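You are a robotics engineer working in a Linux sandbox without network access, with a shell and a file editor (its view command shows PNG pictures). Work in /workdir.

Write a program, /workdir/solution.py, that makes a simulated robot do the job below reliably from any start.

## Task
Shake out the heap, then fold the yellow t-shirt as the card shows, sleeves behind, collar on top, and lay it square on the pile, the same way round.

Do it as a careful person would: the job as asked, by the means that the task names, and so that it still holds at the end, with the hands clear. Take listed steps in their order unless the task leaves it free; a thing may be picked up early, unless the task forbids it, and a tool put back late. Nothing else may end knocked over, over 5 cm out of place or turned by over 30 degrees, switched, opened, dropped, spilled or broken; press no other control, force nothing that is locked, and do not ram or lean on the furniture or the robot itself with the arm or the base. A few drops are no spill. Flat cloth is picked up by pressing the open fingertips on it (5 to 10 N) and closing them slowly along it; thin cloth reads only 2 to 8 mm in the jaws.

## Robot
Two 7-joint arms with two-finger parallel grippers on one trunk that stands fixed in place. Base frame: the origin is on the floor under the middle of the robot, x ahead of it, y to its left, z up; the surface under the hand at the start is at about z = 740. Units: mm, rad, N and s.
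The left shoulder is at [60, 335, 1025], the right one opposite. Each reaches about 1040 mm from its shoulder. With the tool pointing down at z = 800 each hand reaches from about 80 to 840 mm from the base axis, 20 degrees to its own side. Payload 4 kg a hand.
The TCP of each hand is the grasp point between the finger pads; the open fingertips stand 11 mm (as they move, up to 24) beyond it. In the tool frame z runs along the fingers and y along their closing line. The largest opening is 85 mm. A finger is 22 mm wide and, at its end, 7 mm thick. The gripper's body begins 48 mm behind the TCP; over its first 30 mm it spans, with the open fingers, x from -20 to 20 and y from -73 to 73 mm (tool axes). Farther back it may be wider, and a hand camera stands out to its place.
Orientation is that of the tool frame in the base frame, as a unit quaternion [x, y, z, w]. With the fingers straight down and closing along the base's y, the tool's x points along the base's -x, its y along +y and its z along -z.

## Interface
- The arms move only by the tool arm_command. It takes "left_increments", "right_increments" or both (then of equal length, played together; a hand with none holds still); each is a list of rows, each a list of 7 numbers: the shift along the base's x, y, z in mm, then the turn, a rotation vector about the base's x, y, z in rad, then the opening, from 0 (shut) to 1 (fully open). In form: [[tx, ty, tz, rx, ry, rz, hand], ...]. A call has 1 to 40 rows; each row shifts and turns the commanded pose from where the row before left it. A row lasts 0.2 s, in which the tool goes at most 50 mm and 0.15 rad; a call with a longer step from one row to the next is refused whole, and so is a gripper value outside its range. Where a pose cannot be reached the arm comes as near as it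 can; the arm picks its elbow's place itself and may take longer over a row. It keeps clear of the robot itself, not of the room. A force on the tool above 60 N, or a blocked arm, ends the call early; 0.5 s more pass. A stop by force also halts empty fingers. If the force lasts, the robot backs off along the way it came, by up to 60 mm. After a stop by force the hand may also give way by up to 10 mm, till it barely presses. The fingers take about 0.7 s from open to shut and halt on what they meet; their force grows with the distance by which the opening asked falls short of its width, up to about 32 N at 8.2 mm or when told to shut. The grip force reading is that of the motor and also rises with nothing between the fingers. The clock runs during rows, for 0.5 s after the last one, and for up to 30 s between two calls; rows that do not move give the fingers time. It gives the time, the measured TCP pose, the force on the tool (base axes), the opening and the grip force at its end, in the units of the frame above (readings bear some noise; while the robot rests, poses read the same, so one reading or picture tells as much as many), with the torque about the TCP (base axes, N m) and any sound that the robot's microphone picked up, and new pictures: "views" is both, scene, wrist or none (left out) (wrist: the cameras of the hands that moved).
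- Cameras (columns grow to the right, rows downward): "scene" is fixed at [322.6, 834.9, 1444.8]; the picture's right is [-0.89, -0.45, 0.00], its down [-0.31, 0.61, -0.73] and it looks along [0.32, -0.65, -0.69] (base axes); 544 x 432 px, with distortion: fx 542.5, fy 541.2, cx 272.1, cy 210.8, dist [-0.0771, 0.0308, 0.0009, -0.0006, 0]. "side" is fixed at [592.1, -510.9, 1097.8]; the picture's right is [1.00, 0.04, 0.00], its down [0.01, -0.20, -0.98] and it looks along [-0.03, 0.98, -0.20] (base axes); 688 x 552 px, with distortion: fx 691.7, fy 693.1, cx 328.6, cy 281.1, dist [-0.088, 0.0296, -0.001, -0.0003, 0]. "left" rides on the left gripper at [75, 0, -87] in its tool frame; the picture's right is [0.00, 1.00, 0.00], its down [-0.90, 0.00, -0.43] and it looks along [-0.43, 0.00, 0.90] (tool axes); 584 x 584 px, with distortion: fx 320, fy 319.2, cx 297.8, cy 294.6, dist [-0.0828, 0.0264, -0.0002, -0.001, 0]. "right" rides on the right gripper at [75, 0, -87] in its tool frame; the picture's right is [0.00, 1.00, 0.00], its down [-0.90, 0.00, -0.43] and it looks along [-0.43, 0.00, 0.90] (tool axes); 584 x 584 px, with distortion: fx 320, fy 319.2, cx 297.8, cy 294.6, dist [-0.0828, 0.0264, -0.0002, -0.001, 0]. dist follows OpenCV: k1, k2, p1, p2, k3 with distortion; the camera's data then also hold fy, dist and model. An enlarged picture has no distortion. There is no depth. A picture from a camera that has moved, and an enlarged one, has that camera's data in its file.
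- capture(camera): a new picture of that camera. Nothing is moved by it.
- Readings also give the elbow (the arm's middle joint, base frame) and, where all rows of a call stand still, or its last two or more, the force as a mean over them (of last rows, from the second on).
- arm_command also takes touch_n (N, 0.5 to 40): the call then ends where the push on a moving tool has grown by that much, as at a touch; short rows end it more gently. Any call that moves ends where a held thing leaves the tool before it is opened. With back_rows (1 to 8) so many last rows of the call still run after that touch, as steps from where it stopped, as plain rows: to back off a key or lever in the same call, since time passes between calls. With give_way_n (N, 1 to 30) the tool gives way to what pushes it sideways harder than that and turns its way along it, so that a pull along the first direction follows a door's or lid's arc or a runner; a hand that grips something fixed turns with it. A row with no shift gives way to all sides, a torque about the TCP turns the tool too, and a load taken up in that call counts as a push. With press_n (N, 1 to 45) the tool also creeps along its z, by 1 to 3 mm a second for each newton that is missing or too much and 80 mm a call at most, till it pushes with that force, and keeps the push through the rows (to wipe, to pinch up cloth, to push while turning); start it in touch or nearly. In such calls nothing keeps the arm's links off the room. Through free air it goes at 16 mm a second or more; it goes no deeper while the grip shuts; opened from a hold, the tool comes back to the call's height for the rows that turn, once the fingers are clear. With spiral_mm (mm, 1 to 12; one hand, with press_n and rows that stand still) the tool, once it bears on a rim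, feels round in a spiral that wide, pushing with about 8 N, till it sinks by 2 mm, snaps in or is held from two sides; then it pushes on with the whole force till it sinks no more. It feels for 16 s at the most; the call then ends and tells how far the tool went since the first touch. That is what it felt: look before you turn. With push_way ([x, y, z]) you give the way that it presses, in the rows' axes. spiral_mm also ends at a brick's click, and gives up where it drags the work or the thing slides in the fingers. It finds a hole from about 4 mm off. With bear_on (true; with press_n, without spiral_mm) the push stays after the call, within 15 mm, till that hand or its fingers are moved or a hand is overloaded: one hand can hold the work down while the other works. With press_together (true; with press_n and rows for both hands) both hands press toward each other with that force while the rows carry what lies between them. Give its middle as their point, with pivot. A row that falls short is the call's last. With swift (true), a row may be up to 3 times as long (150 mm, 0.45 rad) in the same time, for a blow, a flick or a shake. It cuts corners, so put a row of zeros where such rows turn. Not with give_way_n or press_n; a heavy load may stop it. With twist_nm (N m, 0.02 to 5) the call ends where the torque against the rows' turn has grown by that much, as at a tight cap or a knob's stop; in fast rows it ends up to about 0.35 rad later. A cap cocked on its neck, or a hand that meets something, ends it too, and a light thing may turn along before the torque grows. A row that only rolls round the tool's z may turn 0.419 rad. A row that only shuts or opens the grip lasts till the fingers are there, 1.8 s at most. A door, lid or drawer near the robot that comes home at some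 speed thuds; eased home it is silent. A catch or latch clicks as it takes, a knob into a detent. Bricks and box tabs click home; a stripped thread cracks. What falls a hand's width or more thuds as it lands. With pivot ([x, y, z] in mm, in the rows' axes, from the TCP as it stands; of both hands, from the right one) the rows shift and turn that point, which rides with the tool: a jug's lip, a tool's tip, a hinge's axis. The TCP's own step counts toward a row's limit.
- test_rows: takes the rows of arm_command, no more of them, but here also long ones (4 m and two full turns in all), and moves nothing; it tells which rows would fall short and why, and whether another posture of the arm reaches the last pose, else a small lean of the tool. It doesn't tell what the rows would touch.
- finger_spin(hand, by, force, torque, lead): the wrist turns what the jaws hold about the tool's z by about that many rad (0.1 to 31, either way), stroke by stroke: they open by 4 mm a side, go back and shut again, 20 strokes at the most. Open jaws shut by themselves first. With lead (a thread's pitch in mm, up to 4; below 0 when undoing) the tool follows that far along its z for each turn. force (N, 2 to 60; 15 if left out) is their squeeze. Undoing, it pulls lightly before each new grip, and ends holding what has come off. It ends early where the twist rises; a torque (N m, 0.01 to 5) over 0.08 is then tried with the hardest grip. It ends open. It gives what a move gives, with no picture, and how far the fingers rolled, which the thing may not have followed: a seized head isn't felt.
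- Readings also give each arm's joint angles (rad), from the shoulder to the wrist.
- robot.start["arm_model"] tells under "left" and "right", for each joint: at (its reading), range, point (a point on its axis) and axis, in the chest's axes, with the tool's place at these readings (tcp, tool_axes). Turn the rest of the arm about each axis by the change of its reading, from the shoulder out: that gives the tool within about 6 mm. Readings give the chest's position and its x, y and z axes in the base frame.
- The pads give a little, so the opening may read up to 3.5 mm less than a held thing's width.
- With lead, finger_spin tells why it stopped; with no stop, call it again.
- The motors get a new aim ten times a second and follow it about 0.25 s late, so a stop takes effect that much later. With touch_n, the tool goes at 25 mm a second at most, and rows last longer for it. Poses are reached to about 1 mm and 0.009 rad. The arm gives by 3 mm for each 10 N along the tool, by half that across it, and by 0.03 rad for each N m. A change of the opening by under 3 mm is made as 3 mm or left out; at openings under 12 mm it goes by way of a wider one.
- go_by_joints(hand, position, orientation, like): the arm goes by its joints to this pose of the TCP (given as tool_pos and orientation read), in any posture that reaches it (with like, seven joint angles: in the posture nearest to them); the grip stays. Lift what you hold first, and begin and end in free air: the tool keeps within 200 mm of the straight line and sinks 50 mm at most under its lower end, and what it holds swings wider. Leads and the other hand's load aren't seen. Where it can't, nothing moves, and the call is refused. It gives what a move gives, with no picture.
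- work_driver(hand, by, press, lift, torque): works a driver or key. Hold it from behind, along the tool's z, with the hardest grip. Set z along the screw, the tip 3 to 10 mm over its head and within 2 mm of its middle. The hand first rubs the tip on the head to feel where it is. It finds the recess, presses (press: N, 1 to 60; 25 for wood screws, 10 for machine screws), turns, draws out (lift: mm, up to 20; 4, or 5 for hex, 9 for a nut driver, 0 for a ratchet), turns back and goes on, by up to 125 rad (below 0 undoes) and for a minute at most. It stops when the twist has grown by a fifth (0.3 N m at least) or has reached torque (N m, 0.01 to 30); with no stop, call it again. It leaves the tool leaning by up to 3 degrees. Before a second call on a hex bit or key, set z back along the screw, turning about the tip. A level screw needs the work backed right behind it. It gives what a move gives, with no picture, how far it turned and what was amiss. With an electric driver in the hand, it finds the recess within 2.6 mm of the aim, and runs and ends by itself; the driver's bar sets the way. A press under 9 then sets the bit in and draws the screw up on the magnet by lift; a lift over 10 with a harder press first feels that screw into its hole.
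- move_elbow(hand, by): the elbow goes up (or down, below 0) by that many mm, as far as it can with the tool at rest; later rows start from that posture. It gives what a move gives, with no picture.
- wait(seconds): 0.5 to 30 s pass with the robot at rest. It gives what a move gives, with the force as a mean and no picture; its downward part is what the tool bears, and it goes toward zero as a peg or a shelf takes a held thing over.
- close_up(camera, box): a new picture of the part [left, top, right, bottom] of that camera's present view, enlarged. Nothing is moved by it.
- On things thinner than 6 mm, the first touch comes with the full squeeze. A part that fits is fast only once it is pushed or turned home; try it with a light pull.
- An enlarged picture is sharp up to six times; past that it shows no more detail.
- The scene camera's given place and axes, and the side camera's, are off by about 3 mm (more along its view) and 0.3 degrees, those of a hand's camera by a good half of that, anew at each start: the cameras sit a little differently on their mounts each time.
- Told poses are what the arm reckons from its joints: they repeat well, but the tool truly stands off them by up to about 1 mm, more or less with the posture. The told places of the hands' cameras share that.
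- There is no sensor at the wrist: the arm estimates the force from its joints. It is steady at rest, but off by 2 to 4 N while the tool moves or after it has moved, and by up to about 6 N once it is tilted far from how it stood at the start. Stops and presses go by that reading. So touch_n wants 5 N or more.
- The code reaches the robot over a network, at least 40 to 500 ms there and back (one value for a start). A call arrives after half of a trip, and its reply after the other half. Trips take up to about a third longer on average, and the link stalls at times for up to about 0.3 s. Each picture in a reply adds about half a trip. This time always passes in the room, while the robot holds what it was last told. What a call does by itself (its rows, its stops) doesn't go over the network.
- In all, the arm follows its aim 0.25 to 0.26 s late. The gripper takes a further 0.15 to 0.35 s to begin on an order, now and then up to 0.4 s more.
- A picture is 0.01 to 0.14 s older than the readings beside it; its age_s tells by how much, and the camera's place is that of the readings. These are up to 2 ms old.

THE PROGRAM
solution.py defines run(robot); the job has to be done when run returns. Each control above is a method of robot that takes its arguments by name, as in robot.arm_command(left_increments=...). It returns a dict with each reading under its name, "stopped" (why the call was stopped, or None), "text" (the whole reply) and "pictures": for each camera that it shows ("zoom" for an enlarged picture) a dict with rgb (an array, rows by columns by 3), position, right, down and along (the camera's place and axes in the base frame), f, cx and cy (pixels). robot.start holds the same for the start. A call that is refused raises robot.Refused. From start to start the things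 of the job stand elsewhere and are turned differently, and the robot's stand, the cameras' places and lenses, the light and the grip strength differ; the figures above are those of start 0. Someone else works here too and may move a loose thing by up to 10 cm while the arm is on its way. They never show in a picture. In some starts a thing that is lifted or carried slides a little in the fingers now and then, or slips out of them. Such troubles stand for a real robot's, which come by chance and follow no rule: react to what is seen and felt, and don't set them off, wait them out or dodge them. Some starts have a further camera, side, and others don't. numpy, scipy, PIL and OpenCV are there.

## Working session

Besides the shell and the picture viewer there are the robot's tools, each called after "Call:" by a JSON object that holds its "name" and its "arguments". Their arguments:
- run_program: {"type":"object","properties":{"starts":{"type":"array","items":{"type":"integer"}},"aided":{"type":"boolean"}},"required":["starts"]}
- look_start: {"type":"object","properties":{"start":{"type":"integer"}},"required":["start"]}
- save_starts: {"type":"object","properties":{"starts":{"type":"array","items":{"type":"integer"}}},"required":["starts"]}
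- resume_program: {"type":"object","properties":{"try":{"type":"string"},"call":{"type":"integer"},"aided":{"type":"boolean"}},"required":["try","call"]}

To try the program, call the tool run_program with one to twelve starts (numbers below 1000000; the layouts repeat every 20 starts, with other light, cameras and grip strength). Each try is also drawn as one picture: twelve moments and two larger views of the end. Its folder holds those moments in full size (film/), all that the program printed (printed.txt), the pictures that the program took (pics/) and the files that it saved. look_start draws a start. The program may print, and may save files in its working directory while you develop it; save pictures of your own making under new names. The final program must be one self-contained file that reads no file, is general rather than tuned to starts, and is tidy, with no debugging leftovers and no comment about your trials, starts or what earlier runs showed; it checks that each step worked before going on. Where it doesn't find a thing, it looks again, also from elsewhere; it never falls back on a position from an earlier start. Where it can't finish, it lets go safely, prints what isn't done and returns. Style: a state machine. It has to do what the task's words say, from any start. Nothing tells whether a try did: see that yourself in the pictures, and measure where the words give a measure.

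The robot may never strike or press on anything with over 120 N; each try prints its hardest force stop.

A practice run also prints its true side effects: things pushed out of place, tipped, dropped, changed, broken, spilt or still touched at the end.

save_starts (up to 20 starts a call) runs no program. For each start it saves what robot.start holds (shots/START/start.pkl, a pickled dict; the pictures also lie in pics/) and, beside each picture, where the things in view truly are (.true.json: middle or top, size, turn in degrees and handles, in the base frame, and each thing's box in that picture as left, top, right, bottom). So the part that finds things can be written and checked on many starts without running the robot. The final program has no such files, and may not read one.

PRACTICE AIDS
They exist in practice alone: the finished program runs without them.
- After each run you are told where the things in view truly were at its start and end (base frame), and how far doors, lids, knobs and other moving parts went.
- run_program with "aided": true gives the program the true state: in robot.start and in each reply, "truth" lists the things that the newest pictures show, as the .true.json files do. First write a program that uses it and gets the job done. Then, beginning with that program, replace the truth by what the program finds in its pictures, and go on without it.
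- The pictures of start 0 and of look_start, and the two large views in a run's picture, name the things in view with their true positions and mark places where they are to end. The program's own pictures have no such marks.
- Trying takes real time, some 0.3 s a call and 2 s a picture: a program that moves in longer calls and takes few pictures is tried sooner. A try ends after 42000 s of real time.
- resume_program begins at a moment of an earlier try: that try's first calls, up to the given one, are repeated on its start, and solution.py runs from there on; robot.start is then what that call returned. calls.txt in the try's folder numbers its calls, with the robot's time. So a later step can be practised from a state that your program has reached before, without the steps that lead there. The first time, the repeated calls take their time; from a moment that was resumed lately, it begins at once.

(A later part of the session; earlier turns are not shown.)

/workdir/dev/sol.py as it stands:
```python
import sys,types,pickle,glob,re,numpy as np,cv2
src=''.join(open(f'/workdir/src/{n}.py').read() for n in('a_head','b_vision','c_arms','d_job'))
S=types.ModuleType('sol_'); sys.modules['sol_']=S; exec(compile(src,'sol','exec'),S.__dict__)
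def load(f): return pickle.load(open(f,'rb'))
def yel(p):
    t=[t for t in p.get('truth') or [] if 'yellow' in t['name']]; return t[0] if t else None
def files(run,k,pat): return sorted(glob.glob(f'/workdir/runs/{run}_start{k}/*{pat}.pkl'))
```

Call:
{"name": "run_program", "arguments": {"starts": [179,139,159,99,199,124,0,2,3,6,7,9], "aided": true}}

```text
start 179: the program ran to its end; ended at 244 s after 113 calls; force stops 0; side effects: none; picture: runs/021_start179/film.png
truly, at the start (base frame, mm): small yellow t-shirt middle [563.0, 421.0, 772.0], its own corners (two of the hem, then the upper outer ends) [[642.0, 425.0, 741.0], [570.0, 416.0, 741.0], [514.0, 519.0, 741.0], [618.0, 344.0, 741.0]], the middle of its top edge [479.0, 443.0, 745.0], 20% lying open; small folded blue t-shirt middle [552.0, -5.0, 785.0], turned -97.0 degrees; small folded cream t-shirt middle [550.0, -20.0, 764.0], turned -99.0 degrees; shirt pile board middle [550.0, -10.0, 747.0], turned -98.0 degrees
truly, at the end (base frame, mm): small yellow t-shirt middle [540.0, -3.0, 810.0], its own corners (two of the hem, then the upper outer ends) [[650.0, 26.0, 807.0], [640.0, -68.0, 804.0], [552.0, -3.0, 823.0], [579.0, -10.0, 806.0]], the middle of its top edge [649.0, -9.0, 806.0], 26% lying open; t-shirt folding card middle [859.0, 400.0, 873.0], turned -73.0 degrees; small folded blue t-shirt middle [552.0, -5.0, 785.0], turned -97.0 degrees; small folded cream t-shirt middle [550.0, -20.0, 764.0], turned -99.0 degrees; shirt pile board middle [550.0, -10.0, 747.0], turned -98.0 degrees
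Missed in 'fold a side in at the hem': the left hand caught too little cloth.
The shirt is 189 x 220 mm, 1 mm and 1 degrees off the pile.

start 139: the program ran to its end; ended at 229 s after 106 calls; force stops 0; side effects: none; picture: runs/021_start139/film.png
truly, at the start (base frame, mm): small yellow t-shirt middle [563.0, 421.0, 772.0], its own corners (two of the hem, then the upper outer ends) [[642.0, 425.0, 741.0], [570.0, 416.0, 741.0], [514.0, 519.0, 741.0], [618.0, 344.0, 741.0]], the middle of its top edge [479.0, 443.0, 745.0], 20% lying open; small folded blue t-shirt middle [552.0, -5.0, 785.0], turned -97.0 degrees; small folded cream t-shirt middle [550.0, -20.0, 764.0], turned -99.0 degrees; shirt pile board middle [550.0, -10.0, 747.0], turned -98.0 degrees; t-shirt folding card middle [859.0, 400.0, 873.0], turned -73.0 degrees
truly, at the end (base frame, mm): small yellow t-shirt middle [531.0, -2.0, 810.0], its own corners (two of the hem, then the upper outer ends) [[639.0, -9.0, 808.0], [645.0, -71.0, 805.0], [556.0, 68.0, 809.0], [551.0, -49.0, 809.0]], the middle of its top edge [639.0, -2.0, 813.0], 25% lying open; t-shirt folding card middle [860.0, 401.0, 873.0], turned -74.0 degrees; small folded blue t-shirt middle [552.0, -5.0, 785.0], turned -97.0 degrees; small folded cream t-shirt middle [550.0, -20.0, 764.0], turned -99.0 degrees; shirt pile board middle [550.0, -10.0, 747.0], turned -98.0 degrees
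The shirt is 187 x 220 mm, 8 mm and 3 degrees off the pile.

start 159: the program ran to its end; ended at 254 s after 113 calls; force stops 0; side effects: none; picture: runs/021_start159/film.png
truly, at the start (base frame, mm): small yellow t-shirt middle [563.0, 421.0, 772.0], its own corners (two of the hem, then the upper outer ends) [[642.0, 425.0, 741.0], [570.0, 416.0, 741.0], [514.0, 519.0, 741.0], [618.0, 344.0, 741.0]], the middle of its top edge [479.0, 443.0, 745.0], 20% lying open; small folded blue t-shirt middle [552.0, -5.0, 785.0], turned -97.0 degrees; small folded cream t-shirt middle [550.0, -20.0, 764.0], turned -99.0 degrees; shirt pile board middle [550.0, -10.0, 747.0], turned -98.0 degrees
truly, at the end (base frame, mm): small yellow t-shirt middle [533.0, 1.0, 812.0], its own corners (two of the hem, then the upper outer ends) [[651.0, 12.0, 810.0], [644.0, -43.0, 812.0], [550.0, 52.0, 820.0], [552.0, -30.0, 806.0]], the middle of its top edge [638.0, -10.0, 815.0], 24% lying open; t-shirt folding card middle [859.0, 400.0, 873.0], turned -73.0 degrees; small folded blue t-shirt middle [552.0, -5.0, 785.0], turned -97.0 degrees; small folded cream t-shirt middle [550.0, -20.0, 764.0], turned -99.0 degrees; shirt pile board middle [550.0, -10.0, 747.0], turned -98.0 degrees
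Missed in 'draw the sleeves onto the table': the right hand caught too little cloth.
The shirt is 180 x 218 mm, 5 mm and 3 degrees off the pile.

start 99: the program ran to its end; ended at 216 s after 106 calls; force stops 0; side effects: none; picture: runs/021_start99/film.png
truly, at the start (base frame, mm): small yellow t-shirt middle [563.0, 421.0, 772.0], its own corners (two of the hem, then the upper outer ends) [[642.0, 425.0, 741.0], [570.0, 416.0, 741.0], [514.0, 519.0, 741.0], [618.0, 344.0, 741.0]], the middle of its top edge [479.0, 443.0, 745.0], 20% lying open; small folded blue t-shirt middle [552.0, -5.0, 785.0], turned -97.0 degrees; small folded cream t-shirt middle [550.0, -20.0, 764.0], turned -99.0 degrees; shirt pile board middle [550.0, -10.0, 747.0], turned -98.0 degrees
truly, at the end (base frame, mm): small yellow t-shirt middle [532.0, -2.0, 812.0], its own corners (two of the hem, then the upper outer ends) [[647.0, -4.0, 806.0], [626.0, -45.0, 808.0], [553.0, 12.0, 816.0], [539.0, -40.0, 813.0]], the middle of its top edge [641.0, 19.0, 816.0], 25% lying open; t-shirt folding card middle [859.0, 400.0, 873.0], turned -73.0 degrees; small folded blue t-shirt middle [552.0, -5.0, 785.0], turned -97.0 degrees; small folded cream t-shirt middle [550.0, -20.0, 764.0], turned -99.0 degrees; shirt pile board middle [550.0, -10.0, 747.0], turned -98.0 degrees
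The shirt is 186 x 220 mm, 7 mm and 3 degrees off the pile.

start 199: the program ran to its end; ended at 217 s after 106 calls; force stops 0; side effects: none; picture: runs/021_start199/film.png
truly, at the start (base frame, mm): small yellow t-shirt middle [563.0, 421.0, 772.0], its own corners (two of the hem, then the upper outer ends) [[642.0, 425.0, 741.0], [570.0, 416.0, 741.0], [514.0, 519.0, 741.0], [618.0, 344.0, 741.0]], the middle of its top edge [479.0, 443.0, 745.0], 20% lying open; small folded blue t-shirt middle [552.0, -5.0, 785.0], turned -97.0 degrees; small folded cream t-shirt middle [550.0, -20.0, 764.0], turned -99.0 degrees; shirt pile board middle [550.0, -10.0, 747.0], turned -98.0 degrees
truly, at the end (base frame, mm): small yellow t-shirt middle [544.0, 2.0, 811.0], its own corners (two of the hem, then the upper outer ends) [[636.0, 18.0, 811.0], [643.0, -35.0, 808.0], [569.0, 52.0, 820.0], [590.0, -20.0, 816.0]], the middle of its top edge [655.0, -9.0, 799.0], 26% lying open; t-shirt folding card middle [861.0, 401.0, 873.0], turned -74.0 degrees; small folded blue t-shirt middle [552.0, -5.0, 785.0], turned -97.0 degrees; small folded cream t-shirt middle [550.0, -20.0, 764.0], turned -99.0 degrees; shirt pile board middle [550.0, -10.0, 747.0], turned -98.0 degrees
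The shirt is 182 x 223 mm, 5 mm and 3 degrees off the pile.

start 124: the program ran to its end; ended at 216 s after 106 calls; force stops 0; side effects: none; picture: runs/021_start124/film.png
truly, at the start (base frame, mm): small yellow t-shirt middle [569.0, 439.0, 772.0], its own corners (two of the hem, then the upper outer ends) [[490.0, 434.0, 741.0], [562.0, 443.0, 741.0], [618.0, 341.0, 741.0], [514.0, 516.0, 741.0]], the middle of its top edge [653.0, 417.0, 745.0], 20% lying open; small folded blue t-shirt middle [536.0, -6.0, 785.0], turned -97.0 degrees; small folded cream t-shirt middle [533.0, -21.0, 764.0], turned -100.0 degrees; shirt pile board middle [534.0, -11.0, 747.0], turned -99.0 degrees
truly, at the end (base frame, mm): small yellow t-shirt middle [507.0, -5.0, 809.0], its own corners (two of the hem, then the upper outer ends) [[632.0, 22.0, 809.0], [619.0, -61.0, 815.0], [527.0, -3.0, 807.0], [511.0, -57.0, 805.0]], the middle of its top edge [603.0, -24.0, 807.0], 26% lying open; t-shirt folding card middle [863.0, 342.0, 873.0], turned -81.0 degrees; small folded blue t-shirt middle [536.0, -6.0, 785.0], turned -97.0 degrees; small folded cream t-shirt middle [533.0, -21.0, 764.0], turned -100.0 degrees; shirt pile board middle [534.0, -11.0, 747.0], turned -99.0 degrees
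The shirt is 187 x 216 mm, 13 mm and 0 degrees off the pile.

start 0: the program ran to its end; ended at 114 s after 53 calls; force stops 0; side effects: none; picture: runs/021_start0/film.png
truly, at the start (base frame, mm): small yellow t-shirt middle [569.0, 439.0, 772.0], its own corners (two of the hem, then the upper outer ends) [[490.0, 434.0, 741.0], [562.0, 443.0, 741.0], [618.0, 341.0, 741.0], [514.0, 516.0, 741.0]], the middle of its top edge [653.0, 417.0, 745.0], 20% lying open; small folded blue t-shirt middle [511.0, -29.0, 785.0], turned -92.0 degrees; small folded cream t-shirt middle [509.0, -40.0, 764.0], turned -95.0 degrees; shirt pile board middle [509.0, -34.0, 747.0], turned -93.0 degrees
truly, at the end (base frame, mm): small yellow t-shirt middle [513.0, 361.0, 743.0], its own corners (two of the hem, then the upper outer ends) [[744.0, 502.0, 743.0], [716.0, 187.0, 743.0], [381.0, 130.0, 750.0], [442.0, 586.0, 744.0]], the middle of its top edge [328.0, 374.0, 726.0], 96% lying open; small folded blue t-shirt middle [511.0, -29.0, 785.0], turned -92.0 degrees; small folded cream t-shirt middle [509.0, -40.0, 764.0], turned -95.0 degrees; shirt pile board middle [509.0, -34.0, 747.0], turned -93.0 degrees
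Trouble in 'shake out the heap': forced (right hand): the held thing left the tool.
flat again

start 2: the program ran to its end; ended at 275 s after 98 calls; force stops 0; side effects: none; picture: runs/021_start2/film.png
truly, at the start (base frame, mm): small yellow t-shirt middle [569.0, 439.0, 772.0], its own corners (two of the hem, then the upper outer ends) [[490.0, 434.0, 741.0], [562.0, 443.0, 741.0], [618.0, 341.0, 741.0], [514.0, 516.0, 741.0]], the middle of its top edge [653.0, 417.0, 745.0], 20% lying open; small folded blue t-shirt middle [613.0, -4.0, 785.0], turned -80.0 degrees; small folded cream t-shirt middle [615.0, -6.0, 764.0], turned -83.0 degrees; shirt pile board middle [613.0, -9.0, 747.0], turned -82.0 degrees
truly, at the end (base frame, mm): small yellow t-shirt middle [558.0, 372.0, 744.0], its own corners (two of the hem, then the upper outer ends) [[804.0, 452.0, 751.0], [733.0, 163.0, 745.0], [389.0, 175.0, 750.0], [469.0, 557.0, 752.0]], the middle of its top edge [368.0, 430.0, 742.0], 95% lying open; small folded blue t-shirt middle [613.0, -4.0, 785.0], turned -80.0 degrees; small folded cream t-shirt middle [615.0, -6.0, 764.0], turned -83.0 degrees; shirt pile board middle [613.0, -9.0, 747.0], turned -82.0 degrees
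Trouble in 'lay the shirt flat, face down': forced (right hand): the held thing left the tool.
flat again

start 3: the program ran to its end; ended at 241 s after 84 calls; force stops 0; side effects: none; picture: runs/021_start3/film.png
truly, at the start (base frame, mm): small yellow t-shirt middle [569.0, 439.0, 772.0], its own corners (two of the hem, then the upper outer ends) [[490.0, 434.0, 741.0], [562.0, 443.0, 741.0], [618.0, 341.0, 741.0], [514.0, 516.0, 741.0]], the middle of its top edge [653.0, 417.0, 745.0], 20% lying open; small folded blue t-shirt middle [615.0, -6.0, 785.0], turned -107.0 degrees; small folded cream t-shirt middle [610.0, -13.0, 764.0], turned -110.0 degrees; shirt pile board middle [612.0, -10.0, 747.0], turned -108.0 degrees
truly, at the end (base frame, mm): small yellow t-shirt middle [537.0, 459.0, 745.0], its own corners (two of the hem, then the upper outer ends) [[707.0, 552.0, 746.0], [693.0, 256.0, 764.0], [383.0, 283.0, 755.0], [486.0, 664.0, 753.0]], the middle of its top edge [353.0, 521.0, 742.0], 86% lying open; small folded blue t-shirt middle [615.0, -6.0, 785.0], turned -107.0 degrees; small folded cream t-shirt middle [610.0, -13.0, 764.0], turned -110.0 degrees; shirt pile board middle [612.0, -10.0, 747.0], turned -108.0 degrees
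Trouble in 'lay the shirt flat, face down': forced (left hand): the held thing left the tool.
flat again

start 6: the program ran to its end; ended at 255 s after 96 calls; force stops 0; side effects: none; picture: runs/021_start6/film.png
truly, at the start (base frame, mm): small yellow t-shirt middle [563.0, 421.0, 772.0], its own corners (two of the hem, then the upper outer ends) [[642.0, 425.0, 741.0], [570.0, 416.0, 741.0], [514.0, 519.0, 741.0], [618.0, 344.0, 741.0]], the middle of its top edge [479.0, 443.0, 745.0], 20% lying open; small folded blue t-shirt middle [596.0, -9.0, 785.0], turned -73.0 degrees; small folded cream t-shirt middle [598.0, -12.0, 764.0], turned -76.0 degrees; shirt pile board middle [596.0, -14.0, 747.0], turned -74.0 degrees
truly, at the end (base frame, mm): small yellow t-shirt middle [502.0, 328.0, 743.0], its own corners (two of the hem, then the upper outer ends) [[732.0, 471.0, 742.0], [715.0, 176.0, 749.0], [358.0, 165.0, 746.0], [415.0, 548.0, 753.0]], the middle of its top edge [320.0, 329.0, 714.0], 93% lying open; small folded blue t-shirt middle [596.0, -9.0, 785.0], turned -73.0 degrees; small folded cream t-shirt middle [598.0, -12.0, 764.0], turned -76.0 degrees; shirt pile board middle [596.0, -14.0, 747.0], turned -74.0 degrees
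Trouble in 'lay the shirt flat, face down': forced (left hand): the held thing left the tool.
Trouble in 'lay the shirt flat, face down': stopped in row 18 (left hand): the held thing left the tool; the commanded pose is now the measured one.
flat again

start 7: the program ran to its end; ended at 296 s after 121 calls; force stops 0; side effects: none; picture: runs/021_start7/film.png
truly, at the start (base frame, mm): small yellow t-shirt middle [569.0, 439.0, 772.0], its own corners (two of the hem, then the upper outer ends) [[490.0, 434.0, 741.0], [562.0, 443.0, 741.0], [618.0, 341.0, 741.0], [514.0, 516.0, 741.0]], the middle of its top edge [653.0, 417.0, 745.0], 20% lying open; small folded blue t-shirt middle [606.0, -1.0, 785.0], turned -66.0 degrees; small folded cream t-shirt middle [608.0, -10.0, 764.0], turned -68.0 degrees; shirt pile board middle [607.0, -6.0, 747.0], turned -67.0 degrees
truly, at the end (base frame, mm): small yellow t-shirt middle [538.0, 490.0, 744.0], its own corners (two of the hem, then the upper outer ends) [[788.0, 542.0, 756.0], [686.0, 290.0, 756.0], [354.0, 324.0, 758.0], [490.0, 665.0, 755.0]], the middle of its top edge [357.0, 571.0, 742.0], 92% lying open; small folded blue t-shirt middle [606.0, -1.0, 785.0], turned -66.0 degrees; small folded cream t-shirt middle [608.0, -10.0, 764.0], turned -68.0 degrees; shirt pile board middle [607.0, -6.0, 747.0], turned -67.0 degrees
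truly, parts that move: teal gift mailer left front ear turns from 90 (shut) to 0 (open) degrees: -0 at the start, -0 to -0 on the way, -0 at the end; teal gift mailer front wall turns from 90 (shut) to 0 (open) degrees: 0 at the start, 0 to 0 on the way, 0 at the end; teal gift mailer right front ear turns from 90 (shut) to 0 (open) degrees: -0 at the start, -0 to -0 on the way, -0 at the end
Trouble in 'lay the shirt flat, face down': forced (right hand): the held thing left the tool.
Trouble in 'shake out the heap': stopped in row 14 (left hand): the arm was blocked (arm near the other arm); the commanded pose is now the measured one.
Missed in 'shake out the heap': a hand didn't get to the cloth.
Missed in 'shake out the heap': a hand didn't get to the cloth.
flat again

start 9: the program ran to its end; ended at 230 s after 86 calls; force stops 0; side effects: none; picture: runs/021_start9/film.png
truly, at the start (base frame, mm): small yellow t-shirt middle [563.0, 421.0, 772.0], its own corners (two of the hem, then the upper outer ends) [[642.0, 425.0, 741.0], [570.0, 416.0, 741.0], [514.0, 519.0, 741.0], [618.0, 344.0, 741.0]], the middle of its top edge [479.0, 443.0, 745.0], 20% lying open; small folded blue t-shirt middle [626.0, -36.0, 785.0], turned -87.0 degrees; small folded cream t-shirt middle [627.0, -44.0, 764.0], turned -90.0 degrees; shirt pile board middle [625.0, -41.0, 747.0], turned -88.0 degrees
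truly, at the end (base frame, mm): small yellow t-shirt middle [532.0, 318.0, 744.0], its own corners (two of the hem, then the upper outer ends) [[757.0, 425.0, 757.0], [735.0, 140.0, 748.0], [380.0, 196.0, 745.0], [440.0, 435.0, 759.0]], the middle of its top edge [335.0, 342.0, 741.0], 90% lying open; small folded blue t-shirt middle [626.0, -36.0, 785.0], turned -87.0 degrees; small folded cream t-shirt middle [627.0, -44.0, 764.0], turned -90.0 degrees; shirt pile board middle [625.0, -41.0, 747.0], turned -88.0 degrees
Trouble in 'lay the shirt flat, face down': forced (left hand): the held thing left the tool.
flat again
```

```bash
cd /workdir; ls; ls src dev; wc -l src/*; cat dev/build.sh
```

```text
__pycache__
dev
out
pics
runs
shots
solution.py
src
src_009
src_011
src_012
src_013
src_014
src_015
src_016
src_017
src_018
src_019
src_020
src_021
start0
dev:
build.sh
cam.py
conv.py
dry3.py
exp10.py
exp11.py
exp12.py
exp13.py
exp14.py
exp15.py
exp5.py
exp6.py
exp7.py
exp8.py
exp9.py
exp_base.py
exp_t.py
fake.py
fake2.py
lg.py
lib0.py
lib1.py
lib2.py
mk_layouts.py
mont.py
ov.py
p1.py
p2.py
p3.py
raw.py
sheet.py
sol.py
st.py
t_axis.py
t_band.py
t_corner.py
t_edges.py
t_face.py
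t_face2.py
t_fan.py
t_fan2.py
t_fin.py
t_hang.py
t_hang2.py
t_hem.py
t_hem2.py
t_hem3.py
t_hem4.py
t_hemset.py
t_len.py
t_len2.py
t_pack.py
t_place.py
t_place2.py
t_place3.py
t_room.py
t_same.py
t_seg.py
t_seq.py
t_side.py
t_side2.py
t_skew.py
t_st.py
t_strip.py
t_track.py
t_vis.py
v.py
w.py

src:
a_head.py
b_vision.py
c_arms.py
d_job.py
   79 src/a_head.py
  190 src/b_vision.py
  243 src/c_arms.py
  649 src/d_job.py
 1161 total
#!/bin/bash
cd /workdir; cat src/a_head.py src/b_vision.py src/c_arms.py src/d_job.py > ${OUT:-solution.py}
if [ -n "$1" ]; then cat dev/exp_base.py dev/$1.py >> ${OUT:-solution.py}; fi
```

```bash
cd /workdir/dev; python3 t_fan.py 021:179,139,159,99,199,124 ../out/a.png 6 2>&1 | tail -20
```

```text
(no output)
```

View /workdir/out/a.png

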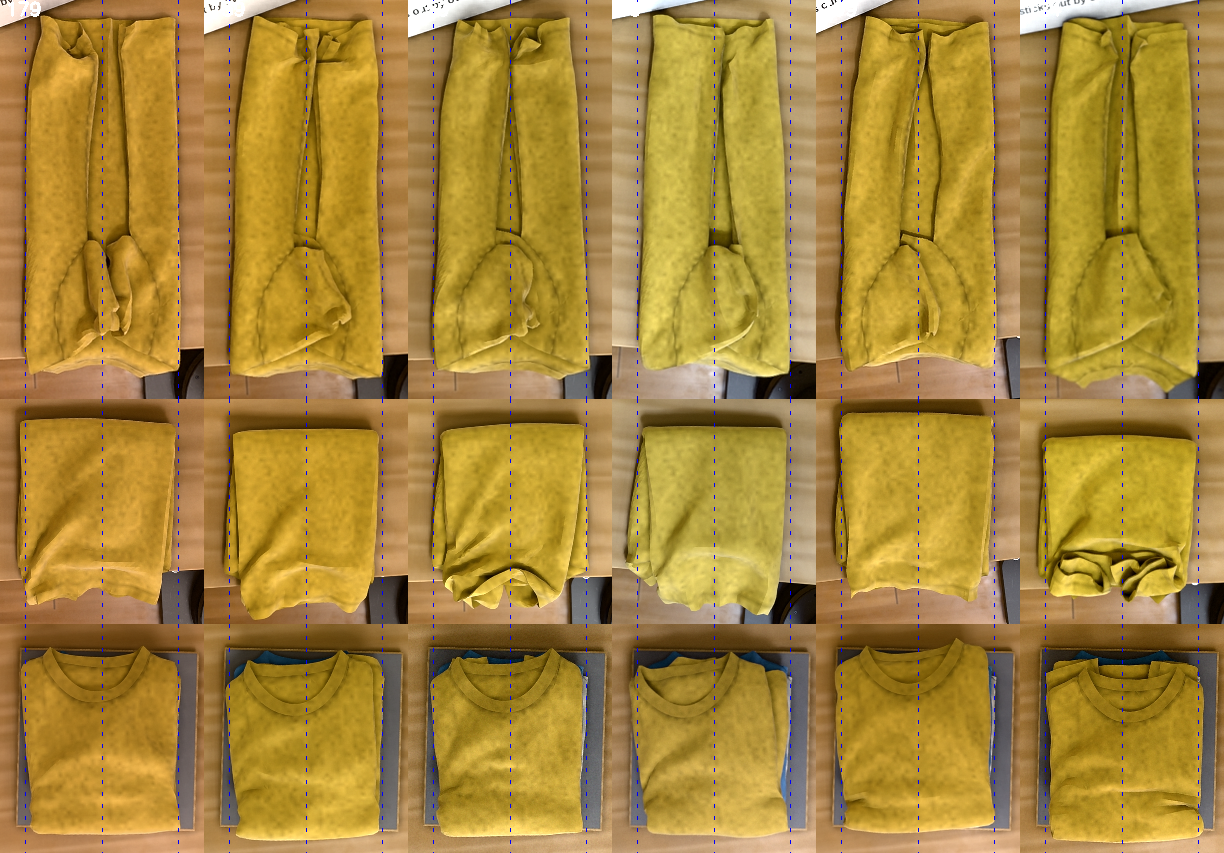

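```bash
cd /workdir; cat src/a_head.py src/b_vision.py src/c_arms.py
```

```text
"""Shake out a heaped t-shirt, fold it as the card shows and lay it on the pile.

Lengths are in mm and angles in degrees, in the robot's base frame.
"""
import contextlib
import enum
import itertools
import math
from dataclasses import dataclass
from functools import partial

import cv2
import numpy as np
from scipy import ndimage
from scipy.spatial.transform import Rotation

HANDS = ("left", "right")
UP = np.array([0.0, 0.0, 1.0])
TABLE = 740.0

# The shirt lying flat, the folded size that the card gives, and how far size and place may be off.
SHIRT_LENGTH, SHIRT_WIDTH = 440.0, 320.0
SLEEVE_TIP = (90.0, 245.0)          # below the top, and out from the middle
FOLDED_LENGTH, FOLDED_WIDTH = 220.0, 180.0
TOLERANCE = 25.0


# ---------------------------------------------------------------- geometry

def unit(angle):
    return np.array([math.cos(math.radians(angle)), math.sin(math.radians(angle))])


def heading(vector):
    return math.degrees(math.atan2(vector[1], vector[0]))


def wrap(angle, period=360.0):
    return (angle + period / 2) % period - period / 2


def norm(vector):
    return float(np.linalg.norm(vector))


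@dataclass
class Frame:
    """A place and a direction on the table; "across" counts to the left of it."""
    origin: np.ndarray
    angle: float

    @property
    def ahead(self):
        return unit(self.angle)

    @property
    def left(self):
        return unit(self.angle + 90)

    def at(self, along, across=0.0):
        return self.origin + self.ahead * along + self.left * across

    def local(self, points):
        offset = np.asarray(points) - self.origin
        return offset @ self.ahead, offset @ self.left


@dataclass
class Box(Frame):
    """A rectangle about its middle, with its length along the direction."""
    length: float
    width: float

    def distance(self, points):
        along, across = self.local(points)
        return np.hypot(np.maximum(abs(along) - self.length / 2, 0),
                        np.maximum(abs(across) - self.width / 2, 0))


# ------------------------------------------------------------------ vision

PLAN_ORIGIN = np.array([150.0, -350.0])     # plan views: rows are x, columns y, 1 mm each
PLAN_SHAPE = (850, 1350)


def project(picture, points):
    offset = np.asarray(points, np.float32) - np.float32(picture["position"])
    depth = np.maximum(offset @ np.float32(picture["along"]), 1.0)
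    u = offset @ np.float32(picture["right"]) / depth
    v = offset @ np.float32(picture["down"]) / depth
    if picture.get("dist") is not None:
        k1, k2, p1, p2 = (float(k) for k in picture["dist"][:4])
        r2 = np.minimum(u * u + v * v, 3.0)
        gain = 1 + k1 * r2 + k2 * r2 * r2
        u, v = (u * gain + 2 * p1 * u * v + p2 * (r2 + 2 * u * u),
                v * gain + p1 * (r2 + 2 * v * v) + 2 * p2 * u * v)
    pixels = [picture["f"] * u + picture["cx"], picture.get("fy", picture["f"]) * v + picture["cy"]]
    return np.stack(pixels, -1).astype(np.float32)


def largest_patch(mask):
    """The mask's largest patch, without specks and holes."""
    mask = cv2.morphologyEx(mask.astype(np.uint8), cv2.MORPH_OPEN, np.ones((3, 3), np.uint8))
    contours, _ = cv2.findContours(mask, cv2.RETR_EXTERNAL, cv2.CHAIN_APPROX_NONE)
    patch = np.zeros_like(mask)
    if contours:
        cv2.drawContours(patch, [max(contours, key=cv2.contourArea)], -1, 1, -1)
    return patch


def outline_of(mask):
    contours, _ = cv2.findContours(mask, cv2.RETR_EXTERNAL, cv2.CHAIN_APPROX_NONE)
    return max(contours, key=len)[:, 0, ::-1] + PLAN_ORIGIN


def disc(radius):
    return cv2.getStructuringElement(cv2.MORPH_ELLIPSE, (2 * radius + 1,) * 2)


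class Plan:
    """A picture redrawn as seen from straight above, true to scale at one height."""

    def __init__(self, picture, height):
        rows, columns = np.indices(PLAN_SHAPE, np.float32)
        points = np.dstack([rows + PLAN_ORIGIN[0], columns + PLAN_ORIGIN[1], rows * 0 + height])
        self.rgb = cv2.remap(np.float32(picture["rgb"]), project(picture, points), None,
                             cv2.INTER_LINEAR)
        red, green, blue = np.moveaxis(cv2.GaussianBlur(self.rgb, (0, 0), 1.3), -1, 0)
        self.brightness = (red + green + blue) / 3
        self.hue = (green - blue) / np.maximum(red - blue, 10)
        self.warmth = (red - blue) / np.maximum(np.maximum(red, blue), 20)
        self.warm = (self.warmth > 0.3) & (red > 25)

    def wood(self, channel):
        return float(np.percentile(channel[self.warm], 25)) if self.warm.any() else 0.5

    def shirt(self):
        """The yellow cloth, told from the browner table by its hue."""
        wood = self.wood(self.hue)
        yellow = self.hue[self.warm & (self.hue > wood + 0.12)]
        if len(yellow) < 4000:
            return None
        mask = largest_patch(self.warm & (self.hue > (wood + 0.02 + np.median(yellow)) / 2))
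        return Cloth(mask, self.rgb) if mask.sum() > 8000 else None

    def pile_top(self):
        mask = largest_patch((self.warmth < -0.25) & (self.brightness > 20))
        return Cloth(mask, self.rgb) if mask.sum() > 15000 else None

    def card(self):
        """Outline points of the white card; those nearest the robot are its foot."""
        pale = (abs(self.warmth) < 0.6 * self.wood(self.warmth))
        pale &= self.brightness > 1.3 * self.wood(self.brightness)
        pale[:int(600 - PLAN_ORIGIN[0])] = False
        mask = largest_patch(cv2.morphologyEx(pale.astype(np.uint8), cv2.MORPH_CLOSE, disc(3)))
        return outline_of(mask)[::4] if mask.sum() > 1500 else None

    def table_edge(self):
        """The x of the table's near edge: the strongest step that runs all along y."""
        first, last = (int(x - PLAN_ORIGIN[0]) for x in (270, 440))
        columns = slice(int(150 - PLAN_ORIGIN[1]), int(750 - PLAN_ORIGIN[1]))
        colour = np.dstack([self.hue * 3, self.warmth, np.log(self.brightness + 5)])
        colour = ndimage.uniform_filter1d(colour[first - 2:last + 2, columns], 15, axis=1)
        steps = np.median(np.linalg.norm(colour[4:] - colour[:-4], axis=2), axis=1)
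        return PLAN_ORIGIN[0] + first + float(np.argmax(steps))


class Cloth:
    """The silhouette of a garment in a plan view, and what can be read from it."""

    def __init__(self, mask, rgb):
        self.mask, self.rgb = mask, rgb
        self.outline = outline_of(mask)
        self.points = np.argwhere(mask[::4, ::4]) * 4 + PLAN_ORIGIN
        self.middle = self.points.mean(0)
        self.area = float(mask.sum())

    def rounded(self, radius):
        """The outline without tips too slim for a fingertip."""
        return outline_of(largest_patch(cv2.morphologyEx(self.mask, cv2.MORPH_OPEN, disc(radius))))

    def sides(self, frame, stations):
        """Rows of the right and the left edge at these distances along the frame."""
        along, across = frame.local(self.outline)
        slices = [across[abs(along - station) < 3] for station in stations]
        return np.array([(s.min(), s.max()) if len(s) else (0.0, 0.0) for s in slices])

    def ends(self, frame, across, band=9.0):
        """The rear and the front edge on the line that far to the left of the frame."""
        along, lateral = frame.local(self.outline)
        near = along[abs(lateral - across) < band]
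        near = near if len(near) else along
        return np.median(near[near < near.min() + 12]), np.median(near[near > near.max() - 12])

    def middle_line(self, frame, stations):
        """That frame, moved to lie midway between the edges at these distances along it."""
        slope, offset = np.polyfit(stations, self.sides(frame, stations).mean(1), 1)
        return Frame(frame.at(0, offset), frame.angle + math.degrees(math.atan(slope)))

    def grip_points(self, frame, inset, spacing):
        """A left and a right point on the front edge, about its middle."""
        middle = self.sides(frame, [self.ends(frame, 0, 50)[1] - 28]).mean()
        return [frame.at(self.ends(frame, across)[1] - inset, across)
                for across in (middle + spacing / 2, middle - spacing / 2)]

    def box(self, about):
        """The smallest rectangle round the garment, pointing nearest to that angle."""
        centre, size, angle = cv2.minAreaRect(np.float32(self.outline))
        quarters = round(wrap(about - angle) / 90)
        length, width = size[::-1] if quarters % 2 else size
        return Box(np.array(centre), wrap(angle + 90 * quarters), length, width)

    def corners(self, least_x):
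        """The corners that stick out beyond that x, from the robot's right to its left."""
        outline = self.rounded(5)
        outline = outline[outline[:, 0] > least_x]
        if len(outline) < 3:
            return []
        hull = cv2.convexHull(np.float32(outline))
        return sorted(cv2.approxPolyDP(hull, 8, True)[:, 0].astype(float), key=lambda corner: corner[1])

    def hem(self):
        """The middle of the hem, facing out, if the shirt's lower part lies open."""
        depth, best = 120.0, (0.0, None)
        for angle in range(0, 360, 2):
            frame = Frame(self.middle, angle)
            along, across = frame.local(self.points)
            front = np.percentile(along, 99) + 2
            across = across[along > front - depth]
            middle = np.percentile(across, [3, 97]).mean()
            inside = np.count_nonzero(abs(across - middle) < SHIRT_WIDTH / 2)
            overlap = inside / (SHIRT_WIDTH * depth / 16 + len(across) - inside)
            if overlap > best[0]:
                best = (overlap, Frame(frame.at(front, middle), angle))
        overlap, frame = best
        if overlap < 0.92:
            return None
        stations = np.arange(-120.0, 121.0, 20.0)
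        slope, front = np.polyfit(stations, [self.ends(frame, s)[1] for s in stations], 1)
        middle = self.sides(frame, [front - 35]).mean()
        return Frame(frame.at(front, middle), wrap(frame.angle - math.degrees(math.atan(slope))))

    def neckline(self, frame):
        """How clearly (0 to 1) a front neckline shows that opens along the frame, on its line."""
        low, high = (np.int32(f(self.outline, 0) - PLAN_ORIGIN) for f in (np.min, np.max))
        window = np.s_[low[0]:high[0] + 1, low[1]:high[1] + 1]
        light = np.log(self.rgb[window][..., :2].sum(-1) + 8)
        inner = cv2.erode(self.mask, disc(4))[window]
        xx, xy, yy = (ndimage.gaussian_filter(light, 1.6, order=o) for o in ((2, 0), (1, 1), (0, 2)))
        grain = np.median(abs(xx + yy)[inner > 0])
        seams = {}
        for angle in round(frame.angle) + np.arange(110, 251, 5):
            c, s = unit(angle)
            dark = (c * c * xx + 2 * c * s * xy + s * s * yy) / grain
            seams[angle] = np.pad(ndimage.maximum_filter(np.clip(dark / 3 - 0.5, 0, 1) * inner, 5), 80)
        height, width = light.shape
        centres = np.dstack(np.indices(light.shape)) + low + PLAN_ORIGIN
        near_line = abs(frame.local(centres)[1]) < 45
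        best = 0.0
        for radius in (52, 56, 60, 64, 68):
            arc = []
            for angle, seam in seams.items():
                row, column = np.int32(np.round(unit(angle) * radius)) + 80
                arc.append(seam[row:row + height, column:column + width][near_line])
            thirds = [part.mean(0) for part in np.array_split(np.array(arc), 3)]
            best = max(best, float(np.min(thirds, 0).max(initial=0)))
        return best


# -------------------------------------------------------------------- arms
# A pose is [x, y, z, yaw, lean x, lean y] of the shut fingertips. The hand's camera stands
# on the side of the yaw, the jaws close across it, and the fingers point toward the lean.

SHOULDERS = {"left": np.array([60.0, 335.0, 1025.0]), "right": np.array([60.0, -335.0, 1025.0])}
UPPER_ARM, FOREARM, WRIST_TO_TIP = 420.8, 314.4, 331.5
USUAL_POSTURES = {"left": [0.0, 0.5, 0.0, 1.3, 0.0, 1.4, 0.0], "right": [0.6, 0.5, 0.0, 1.3, 0.0, 1.4, 0.0]}
TCP_TO_TIP = 22.0
FULL_OPENING = 85.0


class Trouble(Exception):
    """A step didn't go as meant; the hands may still hold cloth."""


class Missed(Trouble):
    """A pinch caught too little; the shirt still lies where it did."""


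class Slipped(Trouble):
    """Cloth left a hand before it was opened."""


def pose(point, z, yaw, lean=(0.0, 0.0)):
    return np.array([point[0], point[1], z, yaw, lean[0], lean[1]], float)


def shifted(target, sideways=(0.0, 0.0), up=0.0):
    return target + pose(sideways, up, 0.0)


def tilt_of(lean):
    return Rotation.from_rotvec([lean[1], -lean[0], 0.0], degrees=True)


def rotation_of(target):
    return tilt_of(target[4:]) * Rotation.from_euler("ZX", [target[3], 180], degrees=True)


def bearing(hand, point):
    return heading(point[:2] - SHOULDERS[hand][:2])


def reachable(hand, target):
    tilt = math.radians(norm(target[4:]))
    fingers = np.append(unit(heading(target[4:])) * math.sin(tilt), -math.cos(tilt))
    arm = target[:3] - WRIST_TO_TIP * fingers - SHOULDERS[hand]
    length = norm(arm)
    if not 270 < length < 717:
        return False
    line = arm / length
    upward = UP - line * line[2]
    along = (length ** 2 + UPPER_ARM ** 2 - FOREARM ** 2) / (2 * length)
    elbow = along * line + upward / norm(upward) * math.sqrt(max(UPPER_ARM ** 2 - along ** 2, 0))
    return (arm - elbow) @ fingers / FOREARM > math.cos(1.98)


def within_reach(hand, target):
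    """The pose, leaning away from the shoulder as much more as the arm needs."""
    outward = unit(bearing(hand, target))
    for extra in range(80):
        candidate = target + pose((0, 0), 0, 0, outward * extra)
        if reachable(hand, candidate):
            return candidate
    return target


def pinch_pose(hand, point, level, yaw, lean=0.0):
    """The reachable pose nearest to that yaw and lean with both fingertips equally low."""
    options = itertools.product(range(-60, 61, 3), range(-30, 67, 2))
    for turn, tilt in sorted(options, key=lambda o: abs(o[0]) + 0.5 * abs(o[1] - lean)):
        candidate = pose(point, level, yaw + turn, unit(yaw + turn) * tilt)
        if abs(yaw + turn - bearing(hand, point)) < 165 and reachable(hand, shifted(candidate, up=8)):
            return candidate
    raise Trouble(f"the {hand} hand can't reach {np.round(point)}")


def finger_length(opening):
    """How far the fingertips stand beyond the TCP; they swing forward as they close."""
    return math.sqrt(57.1 ** 2 - (opening / 2 - 5.4) ** 2) - 32.4


@dataclass
class Way:
    """Poses that hands go to together, in steps of at most that length."""
    poses: dict
    step: float = 45.0
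    opening: float = None


class Arms:
    PRESS = 7.0

    def __init__(self, robot):
        self.robot = robot
        self.reading = robot.start
        self.opening = {hand: min(robot.start[hand + "_grip_width"], FULL_OPENING) for hand in HANDS}
        self.pose = {}
        self.misses = 0
        self.read_poses(HANDS)

    def measured(self, hand):
        rotation = Rotation.from_quat(self.reading[hand + "_orientation"])
        fingers = rotation.apply(UP)
        tip = np.array(self.reading[hand + "_tool_pos"]) + TCP_TO_TIP * fingers
        lean = unit(heading(fingers)) * math.degrees(math.acos(np.clip(-fingers[2], -1, 1)))
        yaw = heading((tilt_of(lean).inv() * rotation).apply([1, 0, 0]))
        if hand in self.pose:
            near = self.pose[hand][3]
        else:
            roll = math.degrees(self.reading[hand + "_joint angles"][6])
            near = bearing(hand, tip) + (-roll if hand == "left" else roll)
        return pose(tip, tip[2], near + wrap(yaw - near), lean)

    def read_poses(self, hands):
        self.pose.update({hand: self.measured(hand) for hand in hands})

    def send(self, rows, **options):
        for first in range(0, len(next(iter(rows.values()))), 40):
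            self.reading = self.robot.arm_command(
                **{hand + "_increments": rows[hand][first:first + 40] for hand in rows}, **options)
            if self.reading["stopped"]:
                self.read_poses(rows)
                slipped = "left the tool" in self.reading["text"]
                raise (Slipped if slipped else Trouble)(str(self.reading["stopped"]))

    def rows_to(self, hand, target, count):
        poses = np.linspace(self.pose[hand], target, count + 1)
        rotations = [rotation_of(p) for p in poses]
        places = [p[:3] - TCP_TO_TIP * r.apply(UP) for p, r in zip(poses, rotations)]
        return np.array([[*(places[i + 1] - places[i]), *(rotations[i + 1] * rotations[i].inv()).as_rotvec()]
                         for i in range(count)])

    def move(self, *ways, swift=False):
        """Go these ways one after another; tells whether the hands got there."""
        rows = {hand: [] for hand in HANDS if any(hand in way.poses for way in ways)}
        limits = np.array([49.5, 0.147]) * (3 if swift else 1)
        for way in ways:
            targets = {hand: way.poses.get(hand, self.pose[hand]) for hand in rows}
            farthest = max(norm(targets[hand][:3] - self.pose[hand][:3]) for hand in rows)
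            count = max(math.ceil(farthest / way.step), 1)
            while True:
                parts = {hand: self.rows_to(hand, targets[hand], count) for hand in rows}
                sizes = np.linalg.norm(np.vstack(list(parts.values())).reshape(-1, 2, 3), axis=2)
                excess = (sizes / limits).max()
                if excess <= 1:
                    break
                count = max(count + 1, int(count * excess))
            for hand in rows:
                if way.opening is not None and hand in way.poses:
                    self.opening[hand] = way.opening
                rows[hand] += [[*map(float, row), self.opening[hand] / FULL_OPENING] for row in parts[hand]]
                self.pose[hand] = np.array(targets[hand], float)
        self.send(rows, **({"swift": True} if swift else {}))
        if self.shortfall(rows) > 14:
            self.reading = self.robot.wait(seconds=0.6)
            short = self.shortfall(rows)
            self.read_poses(rows)
            return short < 20
        return True

    def shortfall(self, hands):
        return max(norm(self.measured(hand)[:3] - self.pose[hand][:3]) for hand in hands)

    def carry(self, *ways, swift=False):
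        """Move with cloth in both hands."""
        if not self.move(*ways, swift=swift):
            raise Trouble("a hand couldn't follow its way")
        self.check_hold(HANDS)

    def unwind(self):
        """In free air, bring back an arm whose shoulder or wrist has bent through to its other side."""
        for hand in HANDS:
            joints = self.reading[hand + "_joint angles"]
            if min(joints[1], joints[5]) < 0:
                with contextlib.suppress(self.robot.Refused):
                    self.reading = self.robot.go_by_joints(
                        hand=hand, position=list(self.reading[hand + "_tool_pos"]),
                        orientation=list(self.reading[hand + "_orientation"]), like=USUAL_POSTURES[hand])
                self.read_poses([hand])

    def offset(self, hands, sideways=(0.0, 0.0), up=0.0):
        return {hand: within_reach(hand, shifted(self.pose[hand], sideways, up)) for hand in hands}

    def holds(self, hand):
        return self.opening[hand] == 0 and self.reading[hand + "_grip_width"] > 1.0

    def check_hold(self, hands):
        for hand in hands:
            if not self.holds(hand):
                raise Slipped(f"the {hand} hand holds no cloth")

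    def tension(self):
        line = self.pose["left"][:3] - self.pose["right"][:3]
        pull = np.subtract(self.reading["right_wrist_force"], self.reading["left_wrist_force"])
        return float(pull @ line) / norm(line) / 2

    def pinch(self, targets, opening, clearance=100.0, thickness=1.0):
        """Press the open fingertips on the cloth and shut them on at least that thickness."""
        def above(height):
            poses = {}
            for hand, target in targets.items():
                tilt = math.radians(norm(target[4:]))
                lowest = (finger_length(opening) - TCP_TO_TIP) * math.cos(tilt) + 9 * math.sin(tilt)
                poses[hand] = shifted(target, up=height + lowest)
            return poses

        high = {hand: within_reach(hand, target) for hand, target in above(clearance).items()}
        if not self.move(Way(high, opening=opening), Way(above(30)), Way(above(7), step=12)):
            self.misses += 1
            raise Missed("a hand didn't get to the cloth")
        still = [0.0] * 6
        rows = [still + [opening / FULL_OPENING]] * 5 + [still + [0.0]] * 2
        self.opening.update(dict.fromkeys(targets, 0.0))
        self.send(dict.fromkeys(targets, rows), press_n=self.PRESS, push_way=[0, 0, -1])
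        self.read_poses(targets)
        for hand in targets:
            if self.reading[hand + "_grip_width"] <= thickness:
                self.misses += 1
                self.let_go(targets, opening)
                raise Missed(f"the {hand} hand caught too little cloth")
        self.misses = 0

    def let_go(self, hands, opening, sweep=(0.0, 0.0), rise=0.0):
        """Open, brush the pinched edge flat with a low sweep, and lift clear."""
        self.move(Way(self.offset(hands), opening=opening),
                  Way(self.offset(hands, sweep, rise), step=12),
                  Way(self.offset(hands, sweep, rise + 25), step=25),
                  Way(self.offset(hands, sweep, rise + 100)))

    def picture(self, hand, points=None):
        """A picture from that hand's camera, enlarged on those points if any are given."""
        picture = self.robot.capture(camera=hand)["pictures"][hand]
        if points is not None:
            pixels = project(picture, points)
            side = picture["rgb"].shape[0] - 1
            size = min(np.ptp(pixels, axis=0).max(), side)
            corner = np.clip((pixels.min(0) + pixels.max(0) - size) / 2, 0, side - size)
            box = [int(v) for v in (*corner, *(corner + size))]
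            picture = self.robot.close_up(camera=hand, box=box)["pictures"]["zoom"]
        return picture
```

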